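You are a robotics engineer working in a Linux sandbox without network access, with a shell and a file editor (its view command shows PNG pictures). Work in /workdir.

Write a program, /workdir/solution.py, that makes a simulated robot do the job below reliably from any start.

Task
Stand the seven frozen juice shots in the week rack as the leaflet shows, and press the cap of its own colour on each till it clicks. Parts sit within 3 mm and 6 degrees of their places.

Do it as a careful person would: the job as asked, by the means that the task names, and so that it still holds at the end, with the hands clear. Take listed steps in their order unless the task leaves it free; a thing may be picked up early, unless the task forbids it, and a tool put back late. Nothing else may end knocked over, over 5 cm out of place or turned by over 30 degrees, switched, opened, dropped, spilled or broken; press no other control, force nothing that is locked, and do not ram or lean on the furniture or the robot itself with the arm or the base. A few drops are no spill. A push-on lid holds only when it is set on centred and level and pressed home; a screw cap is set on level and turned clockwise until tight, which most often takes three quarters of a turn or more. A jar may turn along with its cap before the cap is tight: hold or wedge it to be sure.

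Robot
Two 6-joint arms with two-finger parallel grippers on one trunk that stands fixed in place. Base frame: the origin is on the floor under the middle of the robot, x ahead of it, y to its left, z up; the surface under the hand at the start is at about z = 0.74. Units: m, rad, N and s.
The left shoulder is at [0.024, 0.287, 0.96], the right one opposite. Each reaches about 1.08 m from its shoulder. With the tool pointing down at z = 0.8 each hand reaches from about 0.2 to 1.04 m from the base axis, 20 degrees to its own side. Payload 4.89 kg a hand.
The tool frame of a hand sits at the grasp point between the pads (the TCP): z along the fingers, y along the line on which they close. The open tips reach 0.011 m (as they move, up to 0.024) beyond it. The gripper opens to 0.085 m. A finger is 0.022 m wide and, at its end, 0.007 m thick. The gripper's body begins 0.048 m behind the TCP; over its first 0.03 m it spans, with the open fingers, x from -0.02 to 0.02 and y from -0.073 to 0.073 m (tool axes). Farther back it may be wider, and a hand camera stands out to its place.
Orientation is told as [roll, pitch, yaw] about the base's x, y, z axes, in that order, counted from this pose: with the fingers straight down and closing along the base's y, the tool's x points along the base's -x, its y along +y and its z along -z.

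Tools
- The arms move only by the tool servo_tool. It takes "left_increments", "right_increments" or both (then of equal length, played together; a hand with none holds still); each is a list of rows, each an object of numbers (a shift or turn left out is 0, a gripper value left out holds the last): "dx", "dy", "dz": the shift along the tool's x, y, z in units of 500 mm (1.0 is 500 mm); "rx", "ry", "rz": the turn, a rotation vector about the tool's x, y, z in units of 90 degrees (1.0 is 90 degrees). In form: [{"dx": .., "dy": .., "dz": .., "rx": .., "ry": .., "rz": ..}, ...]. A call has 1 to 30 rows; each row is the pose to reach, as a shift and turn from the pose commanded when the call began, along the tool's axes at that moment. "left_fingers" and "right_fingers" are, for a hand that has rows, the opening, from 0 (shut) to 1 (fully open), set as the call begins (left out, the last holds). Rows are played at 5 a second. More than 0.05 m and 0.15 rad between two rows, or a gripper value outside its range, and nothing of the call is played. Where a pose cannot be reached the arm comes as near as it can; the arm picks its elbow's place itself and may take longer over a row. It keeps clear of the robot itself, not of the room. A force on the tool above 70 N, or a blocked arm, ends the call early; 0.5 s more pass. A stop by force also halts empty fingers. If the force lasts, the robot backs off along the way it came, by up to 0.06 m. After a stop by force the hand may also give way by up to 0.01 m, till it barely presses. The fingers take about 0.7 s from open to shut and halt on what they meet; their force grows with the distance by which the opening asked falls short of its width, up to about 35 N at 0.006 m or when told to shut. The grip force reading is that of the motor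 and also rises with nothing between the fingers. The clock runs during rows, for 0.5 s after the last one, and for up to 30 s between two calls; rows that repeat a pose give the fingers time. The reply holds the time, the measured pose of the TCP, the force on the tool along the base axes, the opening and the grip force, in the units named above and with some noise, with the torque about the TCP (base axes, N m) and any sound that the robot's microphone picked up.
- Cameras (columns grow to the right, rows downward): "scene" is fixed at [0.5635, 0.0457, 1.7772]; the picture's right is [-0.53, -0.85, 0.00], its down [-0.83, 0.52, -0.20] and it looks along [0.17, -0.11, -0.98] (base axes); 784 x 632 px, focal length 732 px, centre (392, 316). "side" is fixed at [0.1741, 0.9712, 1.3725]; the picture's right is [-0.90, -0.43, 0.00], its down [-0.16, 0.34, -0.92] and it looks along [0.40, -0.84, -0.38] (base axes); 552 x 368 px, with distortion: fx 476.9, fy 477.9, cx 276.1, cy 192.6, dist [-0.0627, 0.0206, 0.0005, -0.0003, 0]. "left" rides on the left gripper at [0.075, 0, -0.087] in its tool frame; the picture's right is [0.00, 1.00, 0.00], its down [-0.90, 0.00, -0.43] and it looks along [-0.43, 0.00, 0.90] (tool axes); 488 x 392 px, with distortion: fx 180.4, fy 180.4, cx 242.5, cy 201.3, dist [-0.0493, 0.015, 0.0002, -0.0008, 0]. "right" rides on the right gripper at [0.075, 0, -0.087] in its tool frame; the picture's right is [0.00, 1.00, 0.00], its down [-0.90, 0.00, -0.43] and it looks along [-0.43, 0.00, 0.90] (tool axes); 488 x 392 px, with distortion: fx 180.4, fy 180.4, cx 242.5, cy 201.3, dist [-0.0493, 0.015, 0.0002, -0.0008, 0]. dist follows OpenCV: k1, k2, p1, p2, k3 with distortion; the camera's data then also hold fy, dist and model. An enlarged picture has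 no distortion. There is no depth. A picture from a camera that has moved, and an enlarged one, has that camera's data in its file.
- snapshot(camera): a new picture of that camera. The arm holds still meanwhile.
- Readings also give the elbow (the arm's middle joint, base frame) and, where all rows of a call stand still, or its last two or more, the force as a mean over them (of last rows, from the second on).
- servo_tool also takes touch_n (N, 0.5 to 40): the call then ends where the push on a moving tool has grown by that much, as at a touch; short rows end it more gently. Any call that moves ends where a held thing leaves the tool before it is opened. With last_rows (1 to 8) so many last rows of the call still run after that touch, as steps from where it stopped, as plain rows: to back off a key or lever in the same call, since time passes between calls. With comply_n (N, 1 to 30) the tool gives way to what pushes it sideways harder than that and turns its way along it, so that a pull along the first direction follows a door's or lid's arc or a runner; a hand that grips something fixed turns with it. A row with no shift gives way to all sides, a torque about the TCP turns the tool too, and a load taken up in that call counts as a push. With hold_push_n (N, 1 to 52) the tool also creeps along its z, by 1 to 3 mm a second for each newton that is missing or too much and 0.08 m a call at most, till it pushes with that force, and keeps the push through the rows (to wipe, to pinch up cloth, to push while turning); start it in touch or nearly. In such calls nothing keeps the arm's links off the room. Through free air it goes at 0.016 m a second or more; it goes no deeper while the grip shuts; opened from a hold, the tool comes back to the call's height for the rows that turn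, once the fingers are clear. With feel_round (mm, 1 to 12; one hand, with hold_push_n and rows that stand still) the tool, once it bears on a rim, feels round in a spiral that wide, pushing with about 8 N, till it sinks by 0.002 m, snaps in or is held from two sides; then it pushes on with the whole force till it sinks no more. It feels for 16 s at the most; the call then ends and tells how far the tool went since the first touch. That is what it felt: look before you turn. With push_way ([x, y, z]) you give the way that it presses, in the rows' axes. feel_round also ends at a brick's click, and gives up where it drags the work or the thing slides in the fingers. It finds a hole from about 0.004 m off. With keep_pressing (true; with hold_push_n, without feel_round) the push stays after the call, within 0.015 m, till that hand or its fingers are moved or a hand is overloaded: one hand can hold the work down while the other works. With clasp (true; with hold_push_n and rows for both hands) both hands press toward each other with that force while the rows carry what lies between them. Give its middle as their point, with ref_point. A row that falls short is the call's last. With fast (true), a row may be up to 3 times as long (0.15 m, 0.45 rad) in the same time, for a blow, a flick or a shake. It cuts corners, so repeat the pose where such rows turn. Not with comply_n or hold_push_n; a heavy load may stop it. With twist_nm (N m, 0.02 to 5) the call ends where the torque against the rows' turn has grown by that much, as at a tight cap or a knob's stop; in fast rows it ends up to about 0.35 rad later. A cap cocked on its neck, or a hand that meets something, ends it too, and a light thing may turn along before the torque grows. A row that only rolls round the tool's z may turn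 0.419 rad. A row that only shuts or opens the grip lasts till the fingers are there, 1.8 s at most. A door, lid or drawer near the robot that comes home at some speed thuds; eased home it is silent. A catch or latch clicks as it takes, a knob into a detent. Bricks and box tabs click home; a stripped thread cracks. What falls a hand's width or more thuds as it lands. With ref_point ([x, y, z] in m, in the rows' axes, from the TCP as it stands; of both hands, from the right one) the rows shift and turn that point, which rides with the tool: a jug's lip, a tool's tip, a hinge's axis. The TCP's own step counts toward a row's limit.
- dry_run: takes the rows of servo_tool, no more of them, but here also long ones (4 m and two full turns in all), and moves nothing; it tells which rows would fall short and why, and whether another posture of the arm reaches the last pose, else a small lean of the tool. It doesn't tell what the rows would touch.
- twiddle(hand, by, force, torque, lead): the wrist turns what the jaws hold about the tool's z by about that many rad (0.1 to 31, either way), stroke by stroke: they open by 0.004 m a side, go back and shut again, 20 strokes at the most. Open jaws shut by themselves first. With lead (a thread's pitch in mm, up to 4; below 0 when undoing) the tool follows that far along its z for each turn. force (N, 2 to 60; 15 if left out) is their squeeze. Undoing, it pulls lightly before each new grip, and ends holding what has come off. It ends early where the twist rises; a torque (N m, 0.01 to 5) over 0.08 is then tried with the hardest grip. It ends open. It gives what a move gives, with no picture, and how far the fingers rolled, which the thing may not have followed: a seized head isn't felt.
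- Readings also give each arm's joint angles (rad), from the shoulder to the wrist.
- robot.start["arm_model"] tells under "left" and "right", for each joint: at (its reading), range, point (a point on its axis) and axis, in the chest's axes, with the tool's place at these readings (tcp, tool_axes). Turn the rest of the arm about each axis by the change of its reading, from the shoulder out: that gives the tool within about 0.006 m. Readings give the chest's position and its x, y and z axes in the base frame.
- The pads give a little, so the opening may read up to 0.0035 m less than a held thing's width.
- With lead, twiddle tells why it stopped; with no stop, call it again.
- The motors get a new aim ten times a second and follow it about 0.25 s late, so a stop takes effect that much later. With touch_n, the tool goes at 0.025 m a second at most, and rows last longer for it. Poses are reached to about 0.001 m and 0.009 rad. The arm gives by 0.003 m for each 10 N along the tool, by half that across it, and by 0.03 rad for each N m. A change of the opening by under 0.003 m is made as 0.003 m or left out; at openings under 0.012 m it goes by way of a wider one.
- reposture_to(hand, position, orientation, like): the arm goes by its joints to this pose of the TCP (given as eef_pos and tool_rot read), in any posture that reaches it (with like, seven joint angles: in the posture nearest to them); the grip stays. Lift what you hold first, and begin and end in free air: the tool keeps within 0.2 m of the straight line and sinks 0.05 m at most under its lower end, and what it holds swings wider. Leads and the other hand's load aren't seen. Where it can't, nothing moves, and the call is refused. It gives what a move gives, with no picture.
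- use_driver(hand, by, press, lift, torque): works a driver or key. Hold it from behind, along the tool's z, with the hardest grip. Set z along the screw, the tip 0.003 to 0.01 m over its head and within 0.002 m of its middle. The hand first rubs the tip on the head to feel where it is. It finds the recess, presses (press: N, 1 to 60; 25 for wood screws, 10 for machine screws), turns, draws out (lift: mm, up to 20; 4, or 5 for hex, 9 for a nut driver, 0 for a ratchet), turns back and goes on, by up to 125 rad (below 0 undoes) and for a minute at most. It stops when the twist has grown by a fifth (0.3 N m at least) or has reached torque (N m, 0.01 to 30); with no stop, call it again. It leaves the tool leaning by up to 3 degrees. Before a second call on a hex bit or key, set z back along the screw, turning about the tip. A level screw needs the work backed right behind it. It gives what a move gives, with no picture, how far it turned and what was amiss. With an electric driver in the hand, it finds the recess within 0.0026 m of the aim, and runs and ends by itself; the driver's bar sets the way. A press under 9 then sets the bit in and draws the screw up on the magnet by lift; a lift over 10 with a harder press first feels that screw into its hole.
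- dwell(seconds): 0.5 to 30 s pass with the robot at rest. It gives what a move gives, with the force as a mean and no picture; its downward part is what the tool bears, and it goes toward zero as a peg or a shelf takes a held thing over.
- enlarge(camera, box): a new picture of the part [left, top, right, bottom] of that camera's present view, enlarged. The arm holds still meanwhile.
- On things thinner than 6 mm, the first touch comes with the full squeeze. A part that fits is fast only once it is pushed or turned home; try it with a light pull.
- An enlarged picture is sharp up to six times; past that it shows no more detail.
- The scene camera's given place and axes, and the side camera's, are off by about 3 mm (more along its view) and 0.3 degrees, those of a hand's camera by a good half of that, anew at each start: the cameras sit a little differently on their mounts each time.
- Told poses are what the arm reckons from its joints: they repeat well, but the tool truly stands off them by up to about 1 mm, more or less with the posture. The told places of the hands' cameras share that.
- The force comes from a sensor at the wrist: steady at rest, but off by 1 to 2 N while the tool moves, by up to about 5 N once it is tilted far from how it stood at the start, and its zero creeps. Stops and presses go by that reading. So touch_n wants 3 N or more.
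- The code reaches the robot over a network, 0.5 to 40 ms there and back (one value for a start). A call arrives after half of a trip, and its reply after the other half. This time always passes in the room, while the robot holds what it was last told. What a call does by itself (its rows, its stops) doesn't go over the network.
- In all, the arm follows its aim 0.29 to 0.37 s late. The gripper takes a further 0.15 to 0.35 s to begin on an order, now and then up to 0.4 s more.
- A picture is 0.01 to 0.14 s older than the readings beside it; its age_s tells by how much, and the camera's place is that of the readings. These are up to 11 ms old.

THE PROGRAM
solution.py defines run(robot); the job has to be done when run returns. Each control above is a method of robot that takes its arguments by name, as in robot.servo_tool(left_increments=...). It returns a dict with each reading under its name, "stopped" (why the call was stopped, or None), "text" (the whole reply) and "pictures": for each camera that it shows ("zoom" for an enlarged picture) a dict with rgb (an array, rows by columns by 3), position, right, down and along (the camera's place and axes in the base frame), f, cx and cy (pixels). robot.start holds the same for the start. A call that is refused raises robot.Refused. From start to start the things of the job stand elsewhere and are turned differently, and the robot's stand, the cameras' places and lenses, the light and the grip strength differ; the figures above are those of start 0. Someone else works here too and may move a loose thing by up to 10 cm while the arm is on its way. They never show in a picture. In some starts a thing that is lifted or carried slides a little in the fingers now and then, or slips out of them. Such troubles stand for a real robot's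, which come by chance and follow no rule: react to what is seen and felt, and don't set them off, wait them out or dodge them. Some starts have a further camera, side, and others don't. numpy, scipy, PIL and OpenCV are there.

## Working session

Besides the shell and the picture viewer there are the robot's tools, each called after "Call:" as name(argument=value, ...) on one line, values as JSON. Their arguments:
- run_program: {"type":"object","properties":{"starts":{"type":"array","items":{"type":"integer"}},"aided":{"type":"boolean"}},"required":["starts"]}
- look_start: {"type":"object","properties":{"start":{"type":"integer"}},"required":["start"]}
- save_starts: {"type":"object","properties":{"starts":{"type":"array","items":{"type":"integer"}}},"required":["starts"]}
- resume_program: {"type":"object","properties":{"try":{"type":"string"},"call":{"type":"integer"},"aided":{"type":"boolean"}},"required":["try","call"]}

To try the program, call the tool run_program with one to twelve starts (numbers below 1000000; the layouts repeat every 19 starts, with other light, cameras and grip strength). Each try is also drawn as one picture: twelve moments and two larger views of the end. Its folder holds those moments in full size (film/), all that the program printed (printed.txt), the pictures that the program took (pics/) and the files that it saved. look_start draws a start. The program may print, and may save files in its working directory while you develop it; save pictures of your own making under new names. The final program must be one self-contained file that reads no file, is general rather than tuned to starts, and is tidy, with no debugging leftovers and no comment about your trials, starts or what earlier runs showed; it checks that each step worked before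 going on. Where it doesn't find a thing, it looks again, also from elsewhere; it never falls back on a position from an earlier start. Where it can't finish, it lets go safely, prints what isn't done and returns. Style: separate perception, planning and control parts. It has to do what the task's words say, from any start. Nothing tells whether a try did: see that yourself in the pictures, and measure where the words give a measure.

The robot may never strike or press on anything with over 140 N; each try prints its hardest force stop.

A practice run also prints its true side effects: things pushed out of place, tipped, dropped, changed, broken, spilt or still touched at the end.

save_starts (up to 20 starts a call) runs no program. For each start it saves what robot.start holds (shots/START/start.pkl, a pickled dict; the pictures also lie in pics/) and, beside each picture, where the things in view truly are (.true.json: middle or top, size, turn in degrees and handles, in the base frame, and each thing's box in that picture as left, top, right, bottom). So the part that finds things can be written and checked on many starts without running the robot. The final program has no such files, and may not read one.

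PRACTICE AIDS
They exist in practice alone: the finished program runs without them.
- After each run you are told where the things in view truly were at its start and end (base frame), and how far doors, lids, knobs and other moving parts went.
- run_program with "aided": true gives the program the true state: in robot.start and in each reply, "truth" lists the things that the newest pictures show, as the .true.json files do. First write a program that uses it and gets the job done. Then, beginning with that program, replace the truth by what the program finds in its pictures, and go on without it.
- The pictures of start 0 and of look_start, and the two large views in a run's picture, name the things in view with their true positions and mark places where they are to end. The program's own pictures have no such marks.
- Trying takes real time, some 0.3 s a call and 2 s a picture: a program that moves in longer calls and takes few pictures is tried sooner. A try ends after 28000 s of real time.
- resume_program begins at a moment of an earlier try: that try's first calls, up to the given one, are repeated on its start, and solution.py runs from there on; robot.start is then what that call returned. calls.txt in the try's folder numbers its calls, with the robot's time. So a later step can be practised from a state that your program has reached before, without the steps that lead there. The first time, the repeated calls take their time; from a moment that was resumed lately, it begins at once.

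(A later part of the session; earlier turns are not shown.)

Call:
run_program(starts=[608,609,610,611,612,613,614,615,616,617,618,619])

```text
start 608: the program ran to its end; ended at 751 s after 358 calls; force stops 0; side effects: none; picture: runs/027_start608/film.png
truly, at the start (base frame, m): week rack middle [0.853, -0.083, 0.755], turned -86.0 degrees; ginger shot bottle middle [0.871, 0.202, 0.781], turned -126.0 degrees; kale shot bottle middle [0.556, 0.098, 0.781], turned -90.0 degrees; beet shot bottle middle [0.809, 0.238, 0.781], turned 179.0 degrees; carrot shot bottle middle [0.697, -0.068, 0.781], turned 145.0 degrees; coconut shot bottle middle [0.744, 0.137, 0.781], turned 68.0 degrees; berry shot bottle middle [0.666, -0.004, 0.781], turned -162.0 degrees; melon shot bottle middle [0.918, 0.114, 0.781], turned -171.0 degrees; yellow bottle cap middle [0.819, -0.267, 0.748], turned 35.0 degrees; green bottle cap middle [0.612, -0.176, 0.748], turned 57.0 degrees; purple bottle cap middle [0.733, -0.259, 0.748], turned -4.0 degrees; orange bottle cap middle [0.898, -0.272, 0.748], turned -6.0 degrees; white bottle cap middle [0.538, -0.17, 0.748], turned 129.0 degrees; red bottle cap middle [0.871, -0.327, 0.748], turned -95.0 degrees; pink bottle cap middle [0.733, -0.163, 0.748], turned -74.0 degrees; hopper middle [0.715, 0.39, 0.766], turned -90.0 degrees
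truly, at the end (base frame, m): week rack middle [0.854, -0.082, 0.755], turned -86.0 degrees; ginger shot bottle middle [0.882, 0.009, 0.789], turned -86.0 degrees; kale shot bottle middle [0.887, -0.05, 0.789], turned -85.0 degrees; beet shot bottle middle [0.891, -0.109, 0.789], turned -88.0 degrees; carrot shot bottle middle [0.894, -0.169, 0.789], turned -87.0 degrees; coconut shot bottle middle [0.825, -0.025, 0.789], turned -87.0 degrees; berry shot bottle middle [0.83, -0.084, 0.789], turned -88.0 degrees; melon shot bottle middle [0.835, -0.144, 0.789], turned -85.0 degrees; yellow bottle cap middle [0.882, 0.009, 0.825], turned 94.0 degrees; green bottle cap middle [0.887, -0.05, 0.825], turned 56.0 degrees; purple bottle cap middle [0.891, -0.109, 0.825], turned -5.0 degrees; orange bottle cap middle [0.894, -0.169, 0.825], turned -6.0 degrees; white bottle cap middle [0.825, -0.025, 0.825], turned 128.0 degrees; red bottle cap middle [0.83, -0.084, 0.825], turned -95.0 degrees; pink bottle cap middle [0.835, -0.144, 0.825], turned -75.0 degrees; hopper middle [0.715, 0.39, 0.766], turned -90.0 degrees
yellow cap: it is not where it should be
All seven shots stand in the rack with their caps on.

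start 609: the program ran to its end; ended at 794 s after 376 calls; force stops 0; side effects: none; picture: runs/027_start609/film.png
truly, at the start (base frame, m): week rack middle [0.831, 0.026, 0.755], turned -87.0 degrees; ginger shot bottle middle [0.787, 0.245, 0.781], turned 43.0 degrees; kale shot bottle middle [0.682, 0.211, 0.781], turned 16.0 degrees; beet shot bottle middle [0.684, 0.063, 0.781], turned 137.0 degrees; carrot shot bottle middle [0.695, -0.165, 0.781], turned -163.0 degrees; coconut shot bottle middle [0.612, 0.016, 0.781], turned 61.0 degrees; berry shot bottle middle [0.886, 0.266, 0.781], turned 88.0 degrees; melon shot bottle middle [0.514, 0.155, 0.781], turned 121.0 degrees; yellow bottle cap middle [0.74, -0.232, 0.748], turned 59.0 degrees; green bottle cap middle [0.578, -0.048, 0.748], turned -1.0 degrees; purple bottle cap middle [0.725, -0.008, 0.748], turned -109.0 degrees; orange bottle cap middle [0.866, -0.201, 0.748], turned -18.0 degrees; white bottle cap middle [0.589, -0.203, 0.748], turned -99.0 degrees; red bottle cap middle [0.624, -0.118, 0.748], turned 39.0 degrees; pink bottle cap middle [0.809, -0.182, 0.748], turned 139.0 degrees; pulp cup middle [0.79, 0.368, 0.793], turned -90.0 degrees
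truly, at the end (base frame, m): week rack middle [0.831, 0.026, 0.755], turned -87.0 degrees; ginger shot bottle middle [0.86, 0.118, 0.789], turned -87.0 degrees; kale shot bottle middle [0.864, 0.058, 0.789], turned -87.0 degrees; beet shot bottle middle [0.867, -0.003, 0.789], turned -89.0 degrees; carrot shot bottle middle [0.869, -0.062, 0.789], turned -87.0 degrees; coconut shot bottle middle [0.803, 0.086, 0.789], turned -88.0 degrees; berry shot bottle middle [0.806, 0.026, 0.789], turned -88.0 degrees; melon shot bottle middle [0.81, -0.034, 0.789], turned -89.0 degrees; yellow bottle cap middle [0.86, 0.118, 0.825], turned 59.0 degrees; green bottle cap middle [0.864, 0.058, 0.825], turned 29.0 degrees; purple bottle cap middle [0.867, -0.003, 0.825], turned -108.0 degrees; orange bottle cap middle [0.869, -0.062, 0.825], turned -18.0 degrees; white bottle cap middle [0.803, 0.086, 0.825], turned -99.0 degrees; red bottle cap middle [0.806, 0.026, 0.825], turned 39.0 degrees; pink bottle cap middle [0.81, -0.034, 0.825], turned 140.0 degrees; hopper middle [0.665, 0.44, 0.766], turned -90.0 degrees
pink bottle: it slipped out of the fingers
pink bottle: it slipped out of the fingers
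All seven shots stand in the rack with their caps on.

start 610: the program ran to its end; ended at 656 s after 328 calls; force stops 0; side effects: none; picture: runs/027_start610/film.png
truly, at the start (base frame, m): week rack middle [0.825, -0.004, 0.755], turned -84.0 degrees; ginger shot bottle middle [0.931, 0.293, 0.781], turned 133.0 degrees; kale shot bottle middle [0.692, 0.219, 0.781], turned 170.0 degrees; beet shot bottle middle [0.843, 0.243, 0.781], turned -175.0 degrees; carrot shot bottle middle [0.53, 0.094, 0.781], turned 146.0 degrees; coconut shot bottle middle [0.606, 0.114, 0.781], turned -146.0 degrees; berry shot bottle middle [0.592, 0.183, 0.781], turned -63.0 degrees; melon shot bottle middle [0.696, -0.043, 0.781], turned -82.0 degrees; yellow bottle cap middle [0.824, -0.332, 0.748], turned 168.0 degrees; green bottle cap middle [0.57, -0.081, 0.748], turned -166.0 degrees; purple bottle cap middle [0.701, 0.083, 0.748], turned 159.0 degrees; orange bottle cap middle [0.852, -0.19, 0.748], turned -137.0 degrees; white bottle cap middle [0.567, -0.242, 0.748], turned 34.0 degrees; red bottle cap middle [0.713, -0.258, 0.748], turned 156.0 degrees; pink bottle cap middle [0.772, -0.19, 0.748], turned 32.0 degrees; hopper middle [0.665, 0.44, 0.766], turned -90.0 degrees
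truly, at the end (base frame, m): week rack middle [0.825, -0.004, 0.755], turned -84.0 degrees; ginger shot bottle middle [0.852, 0.089, 0.789], turned -85.0 degrees; kale shot bottle middle [0.858, 0.03, 0.789], turned -84.0 degrees; beet shot bottle middle [0.864, -0.029, 0.789], turned -84.0 degrees; carrot shot bottle middle [0.868, -0.091, 0.789], turned -85.0 degrees; coconut shot bottle middle [0.796, 0.054, 0.789], turned -84.0 degrees; berry shot bottle middle [0.802, -0.006, 0.789], turned -85.0 degrees; melon shot bottle middle [0.808, -0.066, 0.789], turned -84.0 degrees; yellow bottle cap middle [0.852, 0.089, 0.825], turned 168.0 degrees; green bottle cap middle [0.858, 0.03, 0.825], turned -166.0 degrees; purple bottle cap middle [0.864, -0.029, 0.825], turned 159.0 degrees; orange bottle cap middle [0.868, -0.091, 0.825], turned -137.0 degrees; white bottle cap middle [0.796, 0.054, 0.825], turned 34.0 degrees; red bottle cap middle [0.802, -0.006, 0.825], turned 156.0 degrees; pink bottle cap middle [0.808, -0.066, 0.825], turned 32.0 degrees; hopper middle [0.665, 0.44, 0.766], turned -90.0 degrees
All seven shots stand in the rack with their caps on.

start 611: the program ran to its end; ended at 761 s after 364 calls; force stops 0; side effects: none; picture: runs/027_start611/film.png
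truly, at the start (base frame, m): week rack middle [0.868, -0.089, 0.755], turned -87.0 degrees; ginger shot bottle middle [0.718, -0.125, 0.781], turned 76.0 degrees; kale shot bottle middle [0.629, -0.153, 0.781], turned -110.0 degrees; beet shot bottle middle [0.612, 0.162, 0.781], turned 121.0 degrees; carrot shot bottle middle [0.789, 0.129, 0.781], turned 158.0 degrees; coconut shot bottle middle [0.87, 0.161, 0.781], turned 12.0 degrees; berry shot bottle middle [0.952, 0.209, 0.781], turned -67.0 degrees; melon shot bottle middle [0.576, -0.048, 0.781], turned -89.0 degrees; yellow bottle cap middle [0.73, -0.217, 0.748], turned 18.0 degrees; green bottle cap middle [0.744, -0.361, 0.748], turned 123.0 degrees; purple bottle cap middle [0.711, -0.069, 0.748], turned 6.0 degrees; orange bottle cap middle [0.939, -0.366, 0.748], turned 132.0 degrees; white bottle cap middle [0.732, -0.283, 0.748], turned 109.0 degrees; red bottle cap middle [0.841, -0.403, 0.748], turned 164.0 degrees; pink bottle cap middle [0.841, -0.283, 0.748], turned 13.0 degrees; hopper middle [0.715, 0.34, 0.766], turned -90.0 degrees
truly, at the end (base frame, m): week rack middle [0.869, -0.089, 0.755], turned -87.0 degrees; ginger shot bottle middle [0.9, 0.003, 0.789], turned -88.0 degrees; kale shot bottle middle [0.902, -0.058, 0.789], turned -88.0 degrees; beet shot bottle middle [0.906, -0.118, 0.789], turned -88.0 degrees; carrot shot bottle middle [0.907, -0.178, 0.789], turned -87.0 degrees; coconut shot bottle middle [0.843, -0.031, 0.789], turned -88.0 degrees; berry shot bottle middle [0.845, -0.09, 0.789], turned -88.0 degrees; melon shot bottle middle [0.848, -0.149, 0.789], turned -89.0 degrees; yellow bottle cap middle [0.9, 0.003, 0.825], turned 18.0 degrees; green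 bottle cap middle [0.902, -0.058, 0.825], turned 139.0 degrees; purple bottle cap middle [0.906, -0.118, 0.825], turned 5.0 degrees; orange bottle cap middle [0.907, -0.178, 0.825], turned 147.0 degrees; white bottle cap middle [0.843, -0.031, 0.825], turned 94.0 degrees; red bottle cap middle [0.845, -0.09, 0.825], turned -116.0 degrees; pink bottle cap middle [0.848, -0.149, 0.825], turned 13.0 degrees; spout stopper middle [0.695, 0.442, 0.752], turned -90.0 degrees
purple bottle: it slipped out of the fingers
All seven shots stand in the rack with their caps on.

start 612: the program ran to its end; ended at 969 s after 435 calls; force stops 0; side effects: none; picture: runs/027_start612/film.png
truly, at the start (base frame, m): week rack middle [0.843, 0.013, 0.755], turned -91.0 degrees; ginger shot bottle middle [0.644, 0.123, 0.781], turned 122.0 degrees; kale shot bottle middle [0.7, -0.073, 0.781], turned 110.0 degrees; beet shot bottle middle [0.729, 0.001, 0.781], turned 12.0 degrees; carrot shot bottle middle [0.886, 0.26, 0.781], turned 118.0 degrees; coconut shot bottle middle [0.729, 0.069, 0.781], turned -179.0 degrees; berry shot bottle middle [0.586, 0.252, 0.781], turned 56.0 degrees; melon shot bottle middle [0.98, 0.158, 0.781], turned -18.0 degrees; yellow bottle cap middle [0.84, -0.198, 0.748], turned 107.0 degrees; green bottle cap middle [0.609, -0.119, 0.748], turned 116.0 degrees; purple bottle cap middle [0.81, 0.226, 0.748], turned -78.0 degrees; orange bottle cap middle [0.888, -0.394, 0.748], turned 55.0 degrees; white bottle cap middle [0.698, -0.166, 0.748], turned -51.0 degrees; red bottle cap middle [0.734, -0.236, 0.748], turned 135.0 degrees; pink bottle cap middle [0.73, -0.381, 0.748], turned -46.0 degrees; hopper middle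 [0.715, 0.44, 0.766], turned -90.0 degrees
truly, at the end (base frame, m): week rack middle [0.843, 0.013, 0.755], turned -91.0 degrees; ginger shot bottle middle [0.879, 0.102, 0.789], turned -92.0 degrees; kale shot bottle middle [0.879, 0.041, 0.789], turned -91.0 degrees; beet shot bottle middle [0.878, -0.018, 0.789], turned -90.0 degrees; carrot shot bottle middle [0.879, -0.077, 0.789], turned -93.0 degrees; coconut shot bottle middle [0.82, 0.072, 0.789], turned -90.0 degrees; berry shot bottle middle [0.82, 0.013, 0.789], turned -90.0 degrees; melon shot bottle middle [0.82, -0.047, 0.789], turned -88.0 degrees; yellow bottle cap middle [0.879, 0.102, 0.825], turned 107.0 degrees; green bottle cap middle [0.879, 0.041, 0.825], turned 116.0 degrees; purple bottle cap middle [0.878, -0.018, 0.825], turned -78.0 degrees; orange bottle cap middle [0.879, -0.077, 0.825], turned -155.0 degrees; white bottle cap middle [0.82, 0.072, 0.825], turned -51.0 degrees; red bottle cap middle [0.82, 0.013, 0.825], turned 133.0 degrees; pink bottle cap middle [0.82, -0.047, 0.825], turned -6.0 degrees; hopper middle [0.715, 0.44, 0.766], turned -90.0 degrees
orange cap: it slipped out of the fingers
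orange cap: there is no clear way to it
All seven shots stand in the rack with their caps on.

start 613: the program ran to its end; ended at 727 s after 356 calls; force stops 0; side effects: none; picture: runs/027_start613/film.png
truly, at the start (base frame, m): week rack middle [0.781, -0.029, 0.755], turned -89.0 degrees; ginger shot bottle middle [0.542, -0.08, 0.781], turned 53.0 degrees; kale shot bottle middle [0.472, 0.106, 0.781], turned 86.0 degrees; beet shot bottle middle [0.639, -0.01, 0.781], turned 24.0 degrees; carrot shot bottle middle [0.676, 0.174, 0.781], turned -50.0 degrees; coconut shot bottle middle [0.56, 0.096, 0.781], turned 147.0 degrees; berry shot bottle middle [0.839, 0.283, 0.781], turned 125.0 degrees; melon shot bottle middle [0.587, 0.173, 0.781], turned 73.0 degrees; yellow bottle cap middle [0.622, -0.2, 0.748], turned 92.0 degrees; green bottle cap middle [0.542, -0.364, 0.748], turned -91.0 degrees; purple bottle cap middle [0.69, -0.213, 0.748], turned 116.0 degrees; orange bottle cap middle [0.745, -0.299, 0.748], turned 109.0 degrees; white bottle cap middle [0.743, -0.443, 0.748], turned -146.0 degrees; red bottle cap middle [0.851, -0.377, 0.748], turned 117.0 degrees; pink bottle cap middle [0.663, -0.09, 0.748], turned -127.0 degrees; pulp cup middle [0.74, 0.318, 0.793], turned -90.0 degrees
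truly, at the end (base frame, m): week rack middle [0.782, -0.028, 0.755], turned -89.0 degrees; ginger shot bottle middle [0.815, 0.063, 0.789], turned -89.0 degrees; kale shot bottle middle [0.816, 0.002, 0.789], turned -88.0 degrees; beet shot bottle middle [0.817, -0.058, 0.789], turned -90.0 degrees; carrot shot bottle middle [0.818, -0.118, 0.789], turned -91.0 degrees; coconut shot bottle middle [0.758, 0.032, 0.789], turned -91.0 degrees; berry shot bottle middle [0.759, -0.028, 0.789], turned -90.0 degrees; melon shot bottle middle [0.758, -0.089, 0.789], turned -89.0 degrees; yellow bottle cap middle [0.815, 0.063, 0.825], turned 92.0 degrees; green bottle cap middle [0.816, 0.002, 0.825], turned -90.0 degrees; purple bottle cap middle [0.817, -0.058, 0.825], turned 117.0 degrees; orange bottle cap middle [0.818, -0.118, 0.825], turned 109.0 degrees; white bottle cap middle [0.758, 0.032, 0.825], turned -47.0 degrees; red bottle cap middle [0.759, -0.028, 0.825], turned 163.0 degrees; pink bottle cap middle [0.758, -0.089, 0.825], turned -127.0 degrees; hopper middle [0.615, 0.39, 0.766], turned -90.0 degrees
All seven shots stand in the rack with their caps on.

start 614: the program ran to its end; ended at 805 s after 382 calls; force stops 0; side effects: none; picture: runs/027_start614/film.png
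truly, at the start (base frame, m): week rack middle [0.904, -0.112, 0.755], turned -81.0 degrees; ginger shot bottle middle [0.701, -0.023, 0.781], turned 143.0 degrees; kale shot bottle middle [0.856, 0.223, 0.781], turned 171.0 degrees; beet shot bottle middle [0.913, 0.14, 0.781], turned -42.0 degrees; carrot shot bottle middle [0.997, 0.179, 0.781], turned 158.0 degrees; coconut shot bottle middle [0.664, 0.062, 0.781], turned -152.0 degrees; berry shot bottle middle [0.794, 0.255, 0.781], turned 168.0 degrees; melon shot bottle middle [0.783, 0.197, 0.781], turned 161.0 degrees; yellow bottle cap middle [0.875, -0.386, 0.748], turned -114.0 degrees; green bottle cap middle [0.671, -0.156, 0.748], turned 42.0 degrees; purple bottle cap middle [0.887, -0.3, 0.748], turned 125.0 degrees; orange bottle cap middle [0.748, -0.102, 0.748], turned -177.0 degrees; white bottle cap middle [0.61, -0.162, 0.748], turned 109.0 degrees; red bottle cap middle [0.784, 0.018, 0.748], turned -167.0 degrees; pink bottle cap middle [0.664, -0.095, 0.748], turned 177.0 degrees
truly, at the end (base frame, m): week rack middle [0.904, -0.112, 0.755], turned -81.0 degrees; ginger shot bottle middle [0.924, -0.017, 0.789], turned -81.0 degrees; kale shot bottle middle [0.933, -0.076, 0.789], turned -80.0 degrees; beet shot bottle middle [0.942, -0.136, 0.789], turned -81.0 degrees; carrot shot bottle middle [0.951, -0.195, 0.789], turned -81.0 degrees; coconut shot bottle middle [0.871, -0.055, 0.789], turned -82.0 degrees; berry shot bottle middle [0.88, -0.115, 0.789], turned -81.0 degrees; melon shot bottle middle [0.888, -0.174, 0.789], turned -82.0 degrees; yellow bottle cap middle [0.924, -0.017, 0.825], turned -80.0 degrees; green bottle cap middle [0.933, -0.076, 0.825], turned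 32.0 degrees; purple bottle cap middle [0.942, -0.136, 0.825], turned 125.0 degrees; orange bottle cap middle [0.951, -0.195, 0.825], turned -177.0 degrees; white bottle cap middle [0.871, -0.055, 0.825], turned 108.0 degrees; red bottle cap middle [0.88, -0.115, 0.825], turned -167.0 degrees; pink bottle cap middle [0.888, -0.174, 0.825], turned 176.0 degrees; spout stopper middle [0.745, 0.492, 0.752], turned -90.0 degrees
All seven shots stand in the rack with their caps on.

start 615: the program ran to its end; ended at 627 s after 329 calls; force stops 0; side effects: none; picture: runs/027_start615/film.png
truly, at the start (base frame, m): week rack middle [0.762, -0.048, 0.755], turned -91.0 degrees; ginger shot bottle middle [0.623, 0.175, 0.781], turned 28.0 degrees; kale shot bottle middle [0.736, 0.197, 0.781], turned 166.0 degrees; beet shot bottle middle [0.625, 0.043, 0.781], turned -40.0 degrees; carrot shot bottle middle [0.754, 0.121, 0.781], turned -21.0 degrees; coconut shot bottle middle [0.488, 0.114, 0.781], turned -36.0 degrees; berry shot bottle middle [0.753, 0.267, 0.781], turned -123.0 degrees; melon shot bottle middle [0.624, -0.165, 0.781], turned 151.0 degrees; yellow bottle cap middle [0.469, -0.061, 0.748], turned 42.0 degrees; green bottle cap middle [0.8, -0.221, 0.748], turned 138.0 degrees; purple bottle cap middle [0.659, -0.27, 0.748], turned -28.0 degrees; orange bottle cap middle [0.739, -0.31, 0.748], turned -84.0 degrees; white bottle cap middle [0.732, -0.259, 0.748], turned -175.0 degrees; red bottle cap middle [0.556, 0.129, 0.748], turned -33.0 degrees; pink bottle cap middle [0.55, -0.091, 0.748], turned -2.0 degrees; pulp cup middle [0.74, 0.368, 0.793], turned -90.0 degrees
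truly, at the end (base frame, m): week rack middle [0.762, -0.048, 0.755], turned -91.0 degrees; ginger shot bottle middle [0.796, 0.041, 0.789], turned -89.0 degrees; kale shot bottle middle [0.797, -0.017, 0.789], turned -91.0 degrees; beet shot bottle middle [0.796, -0.078, 0.789], turned -90.0 degrees; carrot shot bottle middle [0.795, -0.138, 0.789], turned -90.0 degrees; coconut shot bottle middle [0.738, 0.013, 0.789], turned -89.0 degrees; berry shot bottle middle [0.737, -0.047, 0.789], turned -90.0 degrees; melon shot bottle middle [0.738, -0.107, 0.789], turned -90.0 degrees; yellow bottle cap middle [0.796, 0.041, 0.825], turned 41.0 degrees; green bottle cap middle [0.797, -0.017, 0.825], turned 127.0 degrees; purple bottle cap middle [0.796, -0.078, 0.825], turned -28.0 degrees; orange bottle cap middle [0.795, -0.138, 0.825], turned -118.0 degrees; white bottle cap middle [0.738, 0.013, 0.825], turned -176.0 degrees; red bottle cap middle [0.737, -0.047, 0.825], turned -33.0 degrees; pink bottle cap middle [0.738, -0.107, 0.825], turned -2.0 degrees; hopper middle [0.615, 0.44, 0.766], turned -90.0 degrees
All seven shots stand in the rack with their caps on.

start 616: the program ran to its end; ended at 698 s after 344 calls; force stops 0; side effects: none; picture: runs/027_start616/film.png
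truly, at the start (base frame, m): week rack middle [0.782, -0.108, 0.755], turned -87.0 degrees; ginger shot bottle middle [0.92, 0.231, 0.781], turned -154.0 degrees; kale shot bottle middle [0.705, 0.07, 0.781], turned 4.0 degrees; beet shot bottle middle [0.512, 0.029, 0.781], turned 142.0 degrees; carrot shot bottle middle [0.779, 0.223, 0.781], turned -107.0 degrees; coconut shot bottle middle [0.667, -0.202, 0.781], turned 142.0 degrees; berry shot bottle middle [0.476, 0.182, 0.781], turned 47.0 degrees; melon shot bottle middle [0.618, 0.062, 0.781], turned 151.0 degrees; yellow bottle cap middle [0.446, -0.147, 0.748], turned 144.0 degrees; green bottle cap middle [0.898, -0.34, 0.748], turned -169.0 degrees; purple bottle cap middle [0.649, -0.372, 0.748], turned 59.0 degrees; orange bottle cap middle [0.669, -0.319, 0.748], turned 100.0 degrees; white bottle cap middle [0.57, -0.129, 0.748], turned 86.0 degrees; red bottle cap middle [0.53, -0.238, 0.748], turned 149.0 degrees; pink bottle cap middle [0.65, -0.12, 0.748], turned -120.0 degrees; pulp cup middle [0.74, 0.318, 0.793], turned -90.0 degrees
truly, at the end (base frame, m): week rack middle [0.783, -0.107, 0.755], turned -87.0 degrees; ginger shot bottle middle [0.814, -0.016, 0.789], turned -88.0 degrees; kale shot bottle middle [0.816, -0.077, 0.789], turned -87.0 degrees; beet shot bottle middle [0.819, -0.135, 0.789], turned -87.0 degrees; carrot shot bottle middle [0.822, -0.195, 0.789], turned -87.0 degrees; coconut shot bottle middle [0.756, -0.048, 0.789], turned -88.0 degrees; berry shot bottle middle [0.759, -0.11, 0.789], turned -87.0 degrees; melon shot bottle middle [0.763, -0.168, 0.789], turned -87.0 degrees; yellow bottle cap middle [0.814, -0.016, 0.825], turned 144.0 degrees;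 green bottle cap middle [0.816, -0.077, 0.825], turned -94.0 degrees; purple bottle cap middle [0.819, -0.135, 0.825], turned 59.0 degrees; orange bottle cap middle [0.822, -0.195, 0.825], turned 99.0 degrees; white bottle cap middle [0.756, -0.048, 0.825], turned 86.0 degrees; red bottle cap middle [0.759, -0.11, 0.825], turned 149.0 degrees; pink bottle cap middle [0.763, -0.168, 0.825], turned -120.0 degrees; hopper middle [0.615, 0.39, 0.766], turned -90.0 degrees
All seven shots stand in the rack with their caps on.

start 617: the program ran to its end; ended at 706 s after 344 calls; force stops 0; side effects: none; picture: runs/027_start617/film.png
truly, at the start (base frame, m): week rack middle [0.823, -0.017, 0.755], turned -88.0 degrees; ginger shot bottle middle [0.776, 0.299, 0.781], turned 101.0 degrees; kale shot bottle middle [0.605, -0.287, 0.781], turned -32.0 degrees; beet shot bottle middle [0.613, 0.282, 0.781], turned 71.0 degrees; carrot shot bottle middle [0.616, -0.063, 0.781], turned 40.0 degrees; coconut shot bottle middle [0.688, 0.225, 0.781], turned 22.0 degrees; berry shot bottle middle [0.75, 0.164, 0.781], turned 156.0 degrees; melon shot bottle middle [0.664, 0.037, 0.781], turned 146.0 degrees; yellow bottle cap middle [0.846, -0.365, 0.748], turned 76.0 degrees; green bottle cap middle [0.59, 0.065, 0.748], turned 5.0 degrees; purple bottle cap middle [0.668, 0.15, 0.748], turned -12.0 degrees; orange bottle cap middle [0.758, -0.231, 0.748], turned 5.0 degrees; white bottle cap middle [0.731, -0.32, 0.748], turned -108.0 degrees; red bottle cap middle [0.642, -0.132, 0.748], turned -2.0 degrees; pink bottle cap middle [0.7, -0.122, 0.748], turned -50.0 degrees; hopper middle [0.665, 0.44, 0.766], turned -90.0 degrees
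truly, at the end (base frame, m): week rack middle [0.823, -0.017, 0.755], turned -88.0 degrees; ginger shot bottle middle [0.856, 0.073, 0.789], turned -90.0 degrees; kale shot bottle middle [0.857, 0.013, 0.789], turned -88.0 degrees; beet shot bottle middle [0.859, -0.046, 0.789], turned -87.0 degrees; carrot shot bottle middle [0.861, -0.106, 0.789], turned -88.0 degrees; coconut shot bottle middle [0.797, 0.041, 0.789], turned -89.0 degrees; berry shot bottle middle [0.798, -0.018, 0.789], turned -88.0 degrees; melon shot bottle middle [0.801, -0.078, 0.789], turned -89.0 degrees; yellow bottle cap middle [0.856, 0.073, 0.825], turned 111.0 degrees; green bottle cap middle [0.857, 0.013, 0.825], turned 5.0 degrees; purple bottle cap middle [0.859, -0.046, 0.825], turned -13.0 degrees; orange bottle cap middle [0.861, -0.106, 0.825], turned 5.0 degrees; white bottle cap middle [0.797, 0.041, 0.825], turned -108.0 degrees; red bottle cap middle [0.798, -0.018, 0.825], turned -2.0 degrees; pink bottle cap middle [0.801, -0.078, 0.825], turned -50.0 degrees; hopper middle [0.665, 0.44, 0.766], turned -90.0 degrees
All seven shots stand in the rack with their caps on.

start 618: the program ran to its end; ended at 744 s after 367 calls; force stops 0; side effects: none; picture: runs/027_start618/film.png
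truly, at the start (base frame, m): week rack middle [0.803, -0.076, 0.755], turned -82.0 degrees; ginger shot bottle middle [0.608, -0.134, 0.781], turned 29.0 degrees; kale shot bottle middle [0.556, -0.043, 0.781], turned 108.0 degrees; beet shot bottle middle [0.73, 0.096, 0.781], turned -169.0 degrees; carrot shot bottle middle [0.759, 0.18, 0.781], turned -99.0 degrees; coconut shot bottle middle [0.583, 0.152, 0.781], turned -147.0 degrees; berry shot bottle middle [0.624, -0.062, 0.781], turned 90.0 degrees; melon shot bottle middle [0.676, -0.001, 0.781], turned -163.0 degrees; yellow bottle cap middle [0.678, -0.431, 0.748], turned -173.0 degrees; green bottle cap middle [0.718, -0.31, 0.748], turned -113.0 degrees; purple bottle cap middle [0.688, -0.368, 0.748], turned -58.0 degrees; orange bottle cap middle [0.533, -0.176, 0.748], turned -22.0 degrees; white bottle cap middle [0.792, -0.263, 0.748], turned -71.0 degrees; red bottle cap middle [0.827, -0.384, 0.748], turned 7.0 degrees; pink bottle cap middle [0.682, -0.201, 0.748], turned 135.0 degrees; pulp cup middle [0.79, 0.318, 0.793], turned -90.0 degrees
truly, at the end (base frame, m): week rack middle [0.803, -0.076, 0.755], turned -82.0 degrees; ginger shot bottle middle [0.825, 0.019, 0.789], turned -83.0 degrees; kale shot bottle middle [0.834, -0.041, 0.789], turned -82.0 degrees; beet shot bottle middle [0.842, -0.101, 0.789], turned -80.0 degrees; carrot shot bottle middle [0.85, -0.16, 0.789], turned -81.0 degrees; coconut shot bottle middle [0.771, -0.019, 0.789], turned -81.0 degrees; berry shot bottle middle [0.778, -0.079, 0.789], turned -80.0 degrees; melon shot bottle middle [0.787, -0.138, 0.789], turned -80.0 degrees; yellow bottle cap middle [0.825, 0.019, 0.825], turned -98.0 degrees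; green bottle cap middle [0.834, -0.041, 0.825], turned -101.0 degrees; purple bottle cap middle [0.842, -0.101, 0.825], turned -58.0 degrees; orange bottle cap middle [0.85, -0.16, 0.825], turned -22.0 degrees; white bottle cap middle [0.771, -0.019, 0.825], turned -71.0 degrees; red bottle cap middle [0.778, -0.079, 0.825], turned 53.0 degrees; pink bottle cap middle [0.787, -0.138, 0.825], turned 135.0 degrees; hopper middle [0.665, 0.39, 0.766], turned -90.0 degrees
orange bottle: it slipped out of the fingers
green cap: it slipped out of the fingers
All seven shots stand in the rack with their caps on.

start 619: the program ran to its end; ended at 733 s after 333 calls; force stops 0; side effects: none; picture: runs/027_start619/film.png
truly, at the start (base frame, m): week rack middle [0.853, -0.021, 0.755], turned -96.0 degrees; ginger shot bottle middle [0.619, -0.047, 0.781], turned 57.0 degrees; kale shot bottle middle [0.974, 0.342, 0.781], turned 18.0 degrees; beet shot bottle middle [1.03, 0.24, 0.781], turned -20.0 degrees; carrot shot bottle middle [0.717, 0.039, 0.781], turned 124.0 degrees; coconut shot bottle middle [0.928, 0.249, 0.781], turned -152.0 degrees; berry shot bottle middle [0.653, 0.192, 0.781], turned 20.0 degrees; melon shot bottle middle [0.71, 0.18, 0.781], turned -91.0 degrees; yellow bottle cap middle [0.722, -0.223, 0.748], turned -159.0 degrees; green bottle cap middle [0.722, -0.096, 0.748], turned -79.0 degrees; purple bottle cap middle [0.697, -0.158, 0.748], turned -10.0 degrees; orange bottle cap middle [0.873, -0.206, 0.748], turned -80.0 degrees; white bottle cap middle [0.667, -0.233, 0.748], turned -50.0 degrees; red bottle cap middle [0.746, -0.282, 0.748], turned 157.0 degrees; pink bottle cap middle [0.955, -0.31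, 0.748], turned -103.0 degrees; hopper middle [0.715, 0.44, 0.766], turned -90.0 degrees
truly, at the end (base frame, m): week rack middle [0.853, -0.02, 0.755], turned -96.0 degrees; ginger shot bottle middle [0.897, 0.065, 0.789], turned -96.0 degrees; kale shot bottle middle [0.891, 0.004, 0.789], turned -96.0 degrees; beet shot bottle middle [0.884, -0.055, 0.789], turned -97.0 degrees; carrot shot bottle middle [0.878, -0.114, 0.789], turned -97.0 degrees; coconut shot bottle middle [0.837, 0.043, 0.789], turned -97.0 degrees; berry shot bottle middle [0.83, -0.018, 0.789], turned -97.0 degrees; melon shot bottle middle [0.823, -0.077, 0.789], turned -95.0 degrees; yellow bottle cap middle [0.897, 0.065, 0.825], turned -159.0 degrees; green bottle cap middle [0.891, 0.004, 0.825], turned -79.0 degrees; purple bottle cap middle [0.884, -0.055, 0.825], turned -9.0 degrees; orange bottle cap middle [0.878, -0.114, 0.825], turned -80.0 degrees; white bottle cap middle [0.837, 0.043, 0.825], turned -50.0 degrees; red bottle cap middle [0.83, -0.018, 0.825], turned 157.0 degrees; pink bottle cap middle [0.823, -0.077, 0.825], turned -103.0 degrees; hopper middle [0.715, 0.44, 0.766], turned -90.0 degrees
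All seven shots stand in the rack with their caps on.
```

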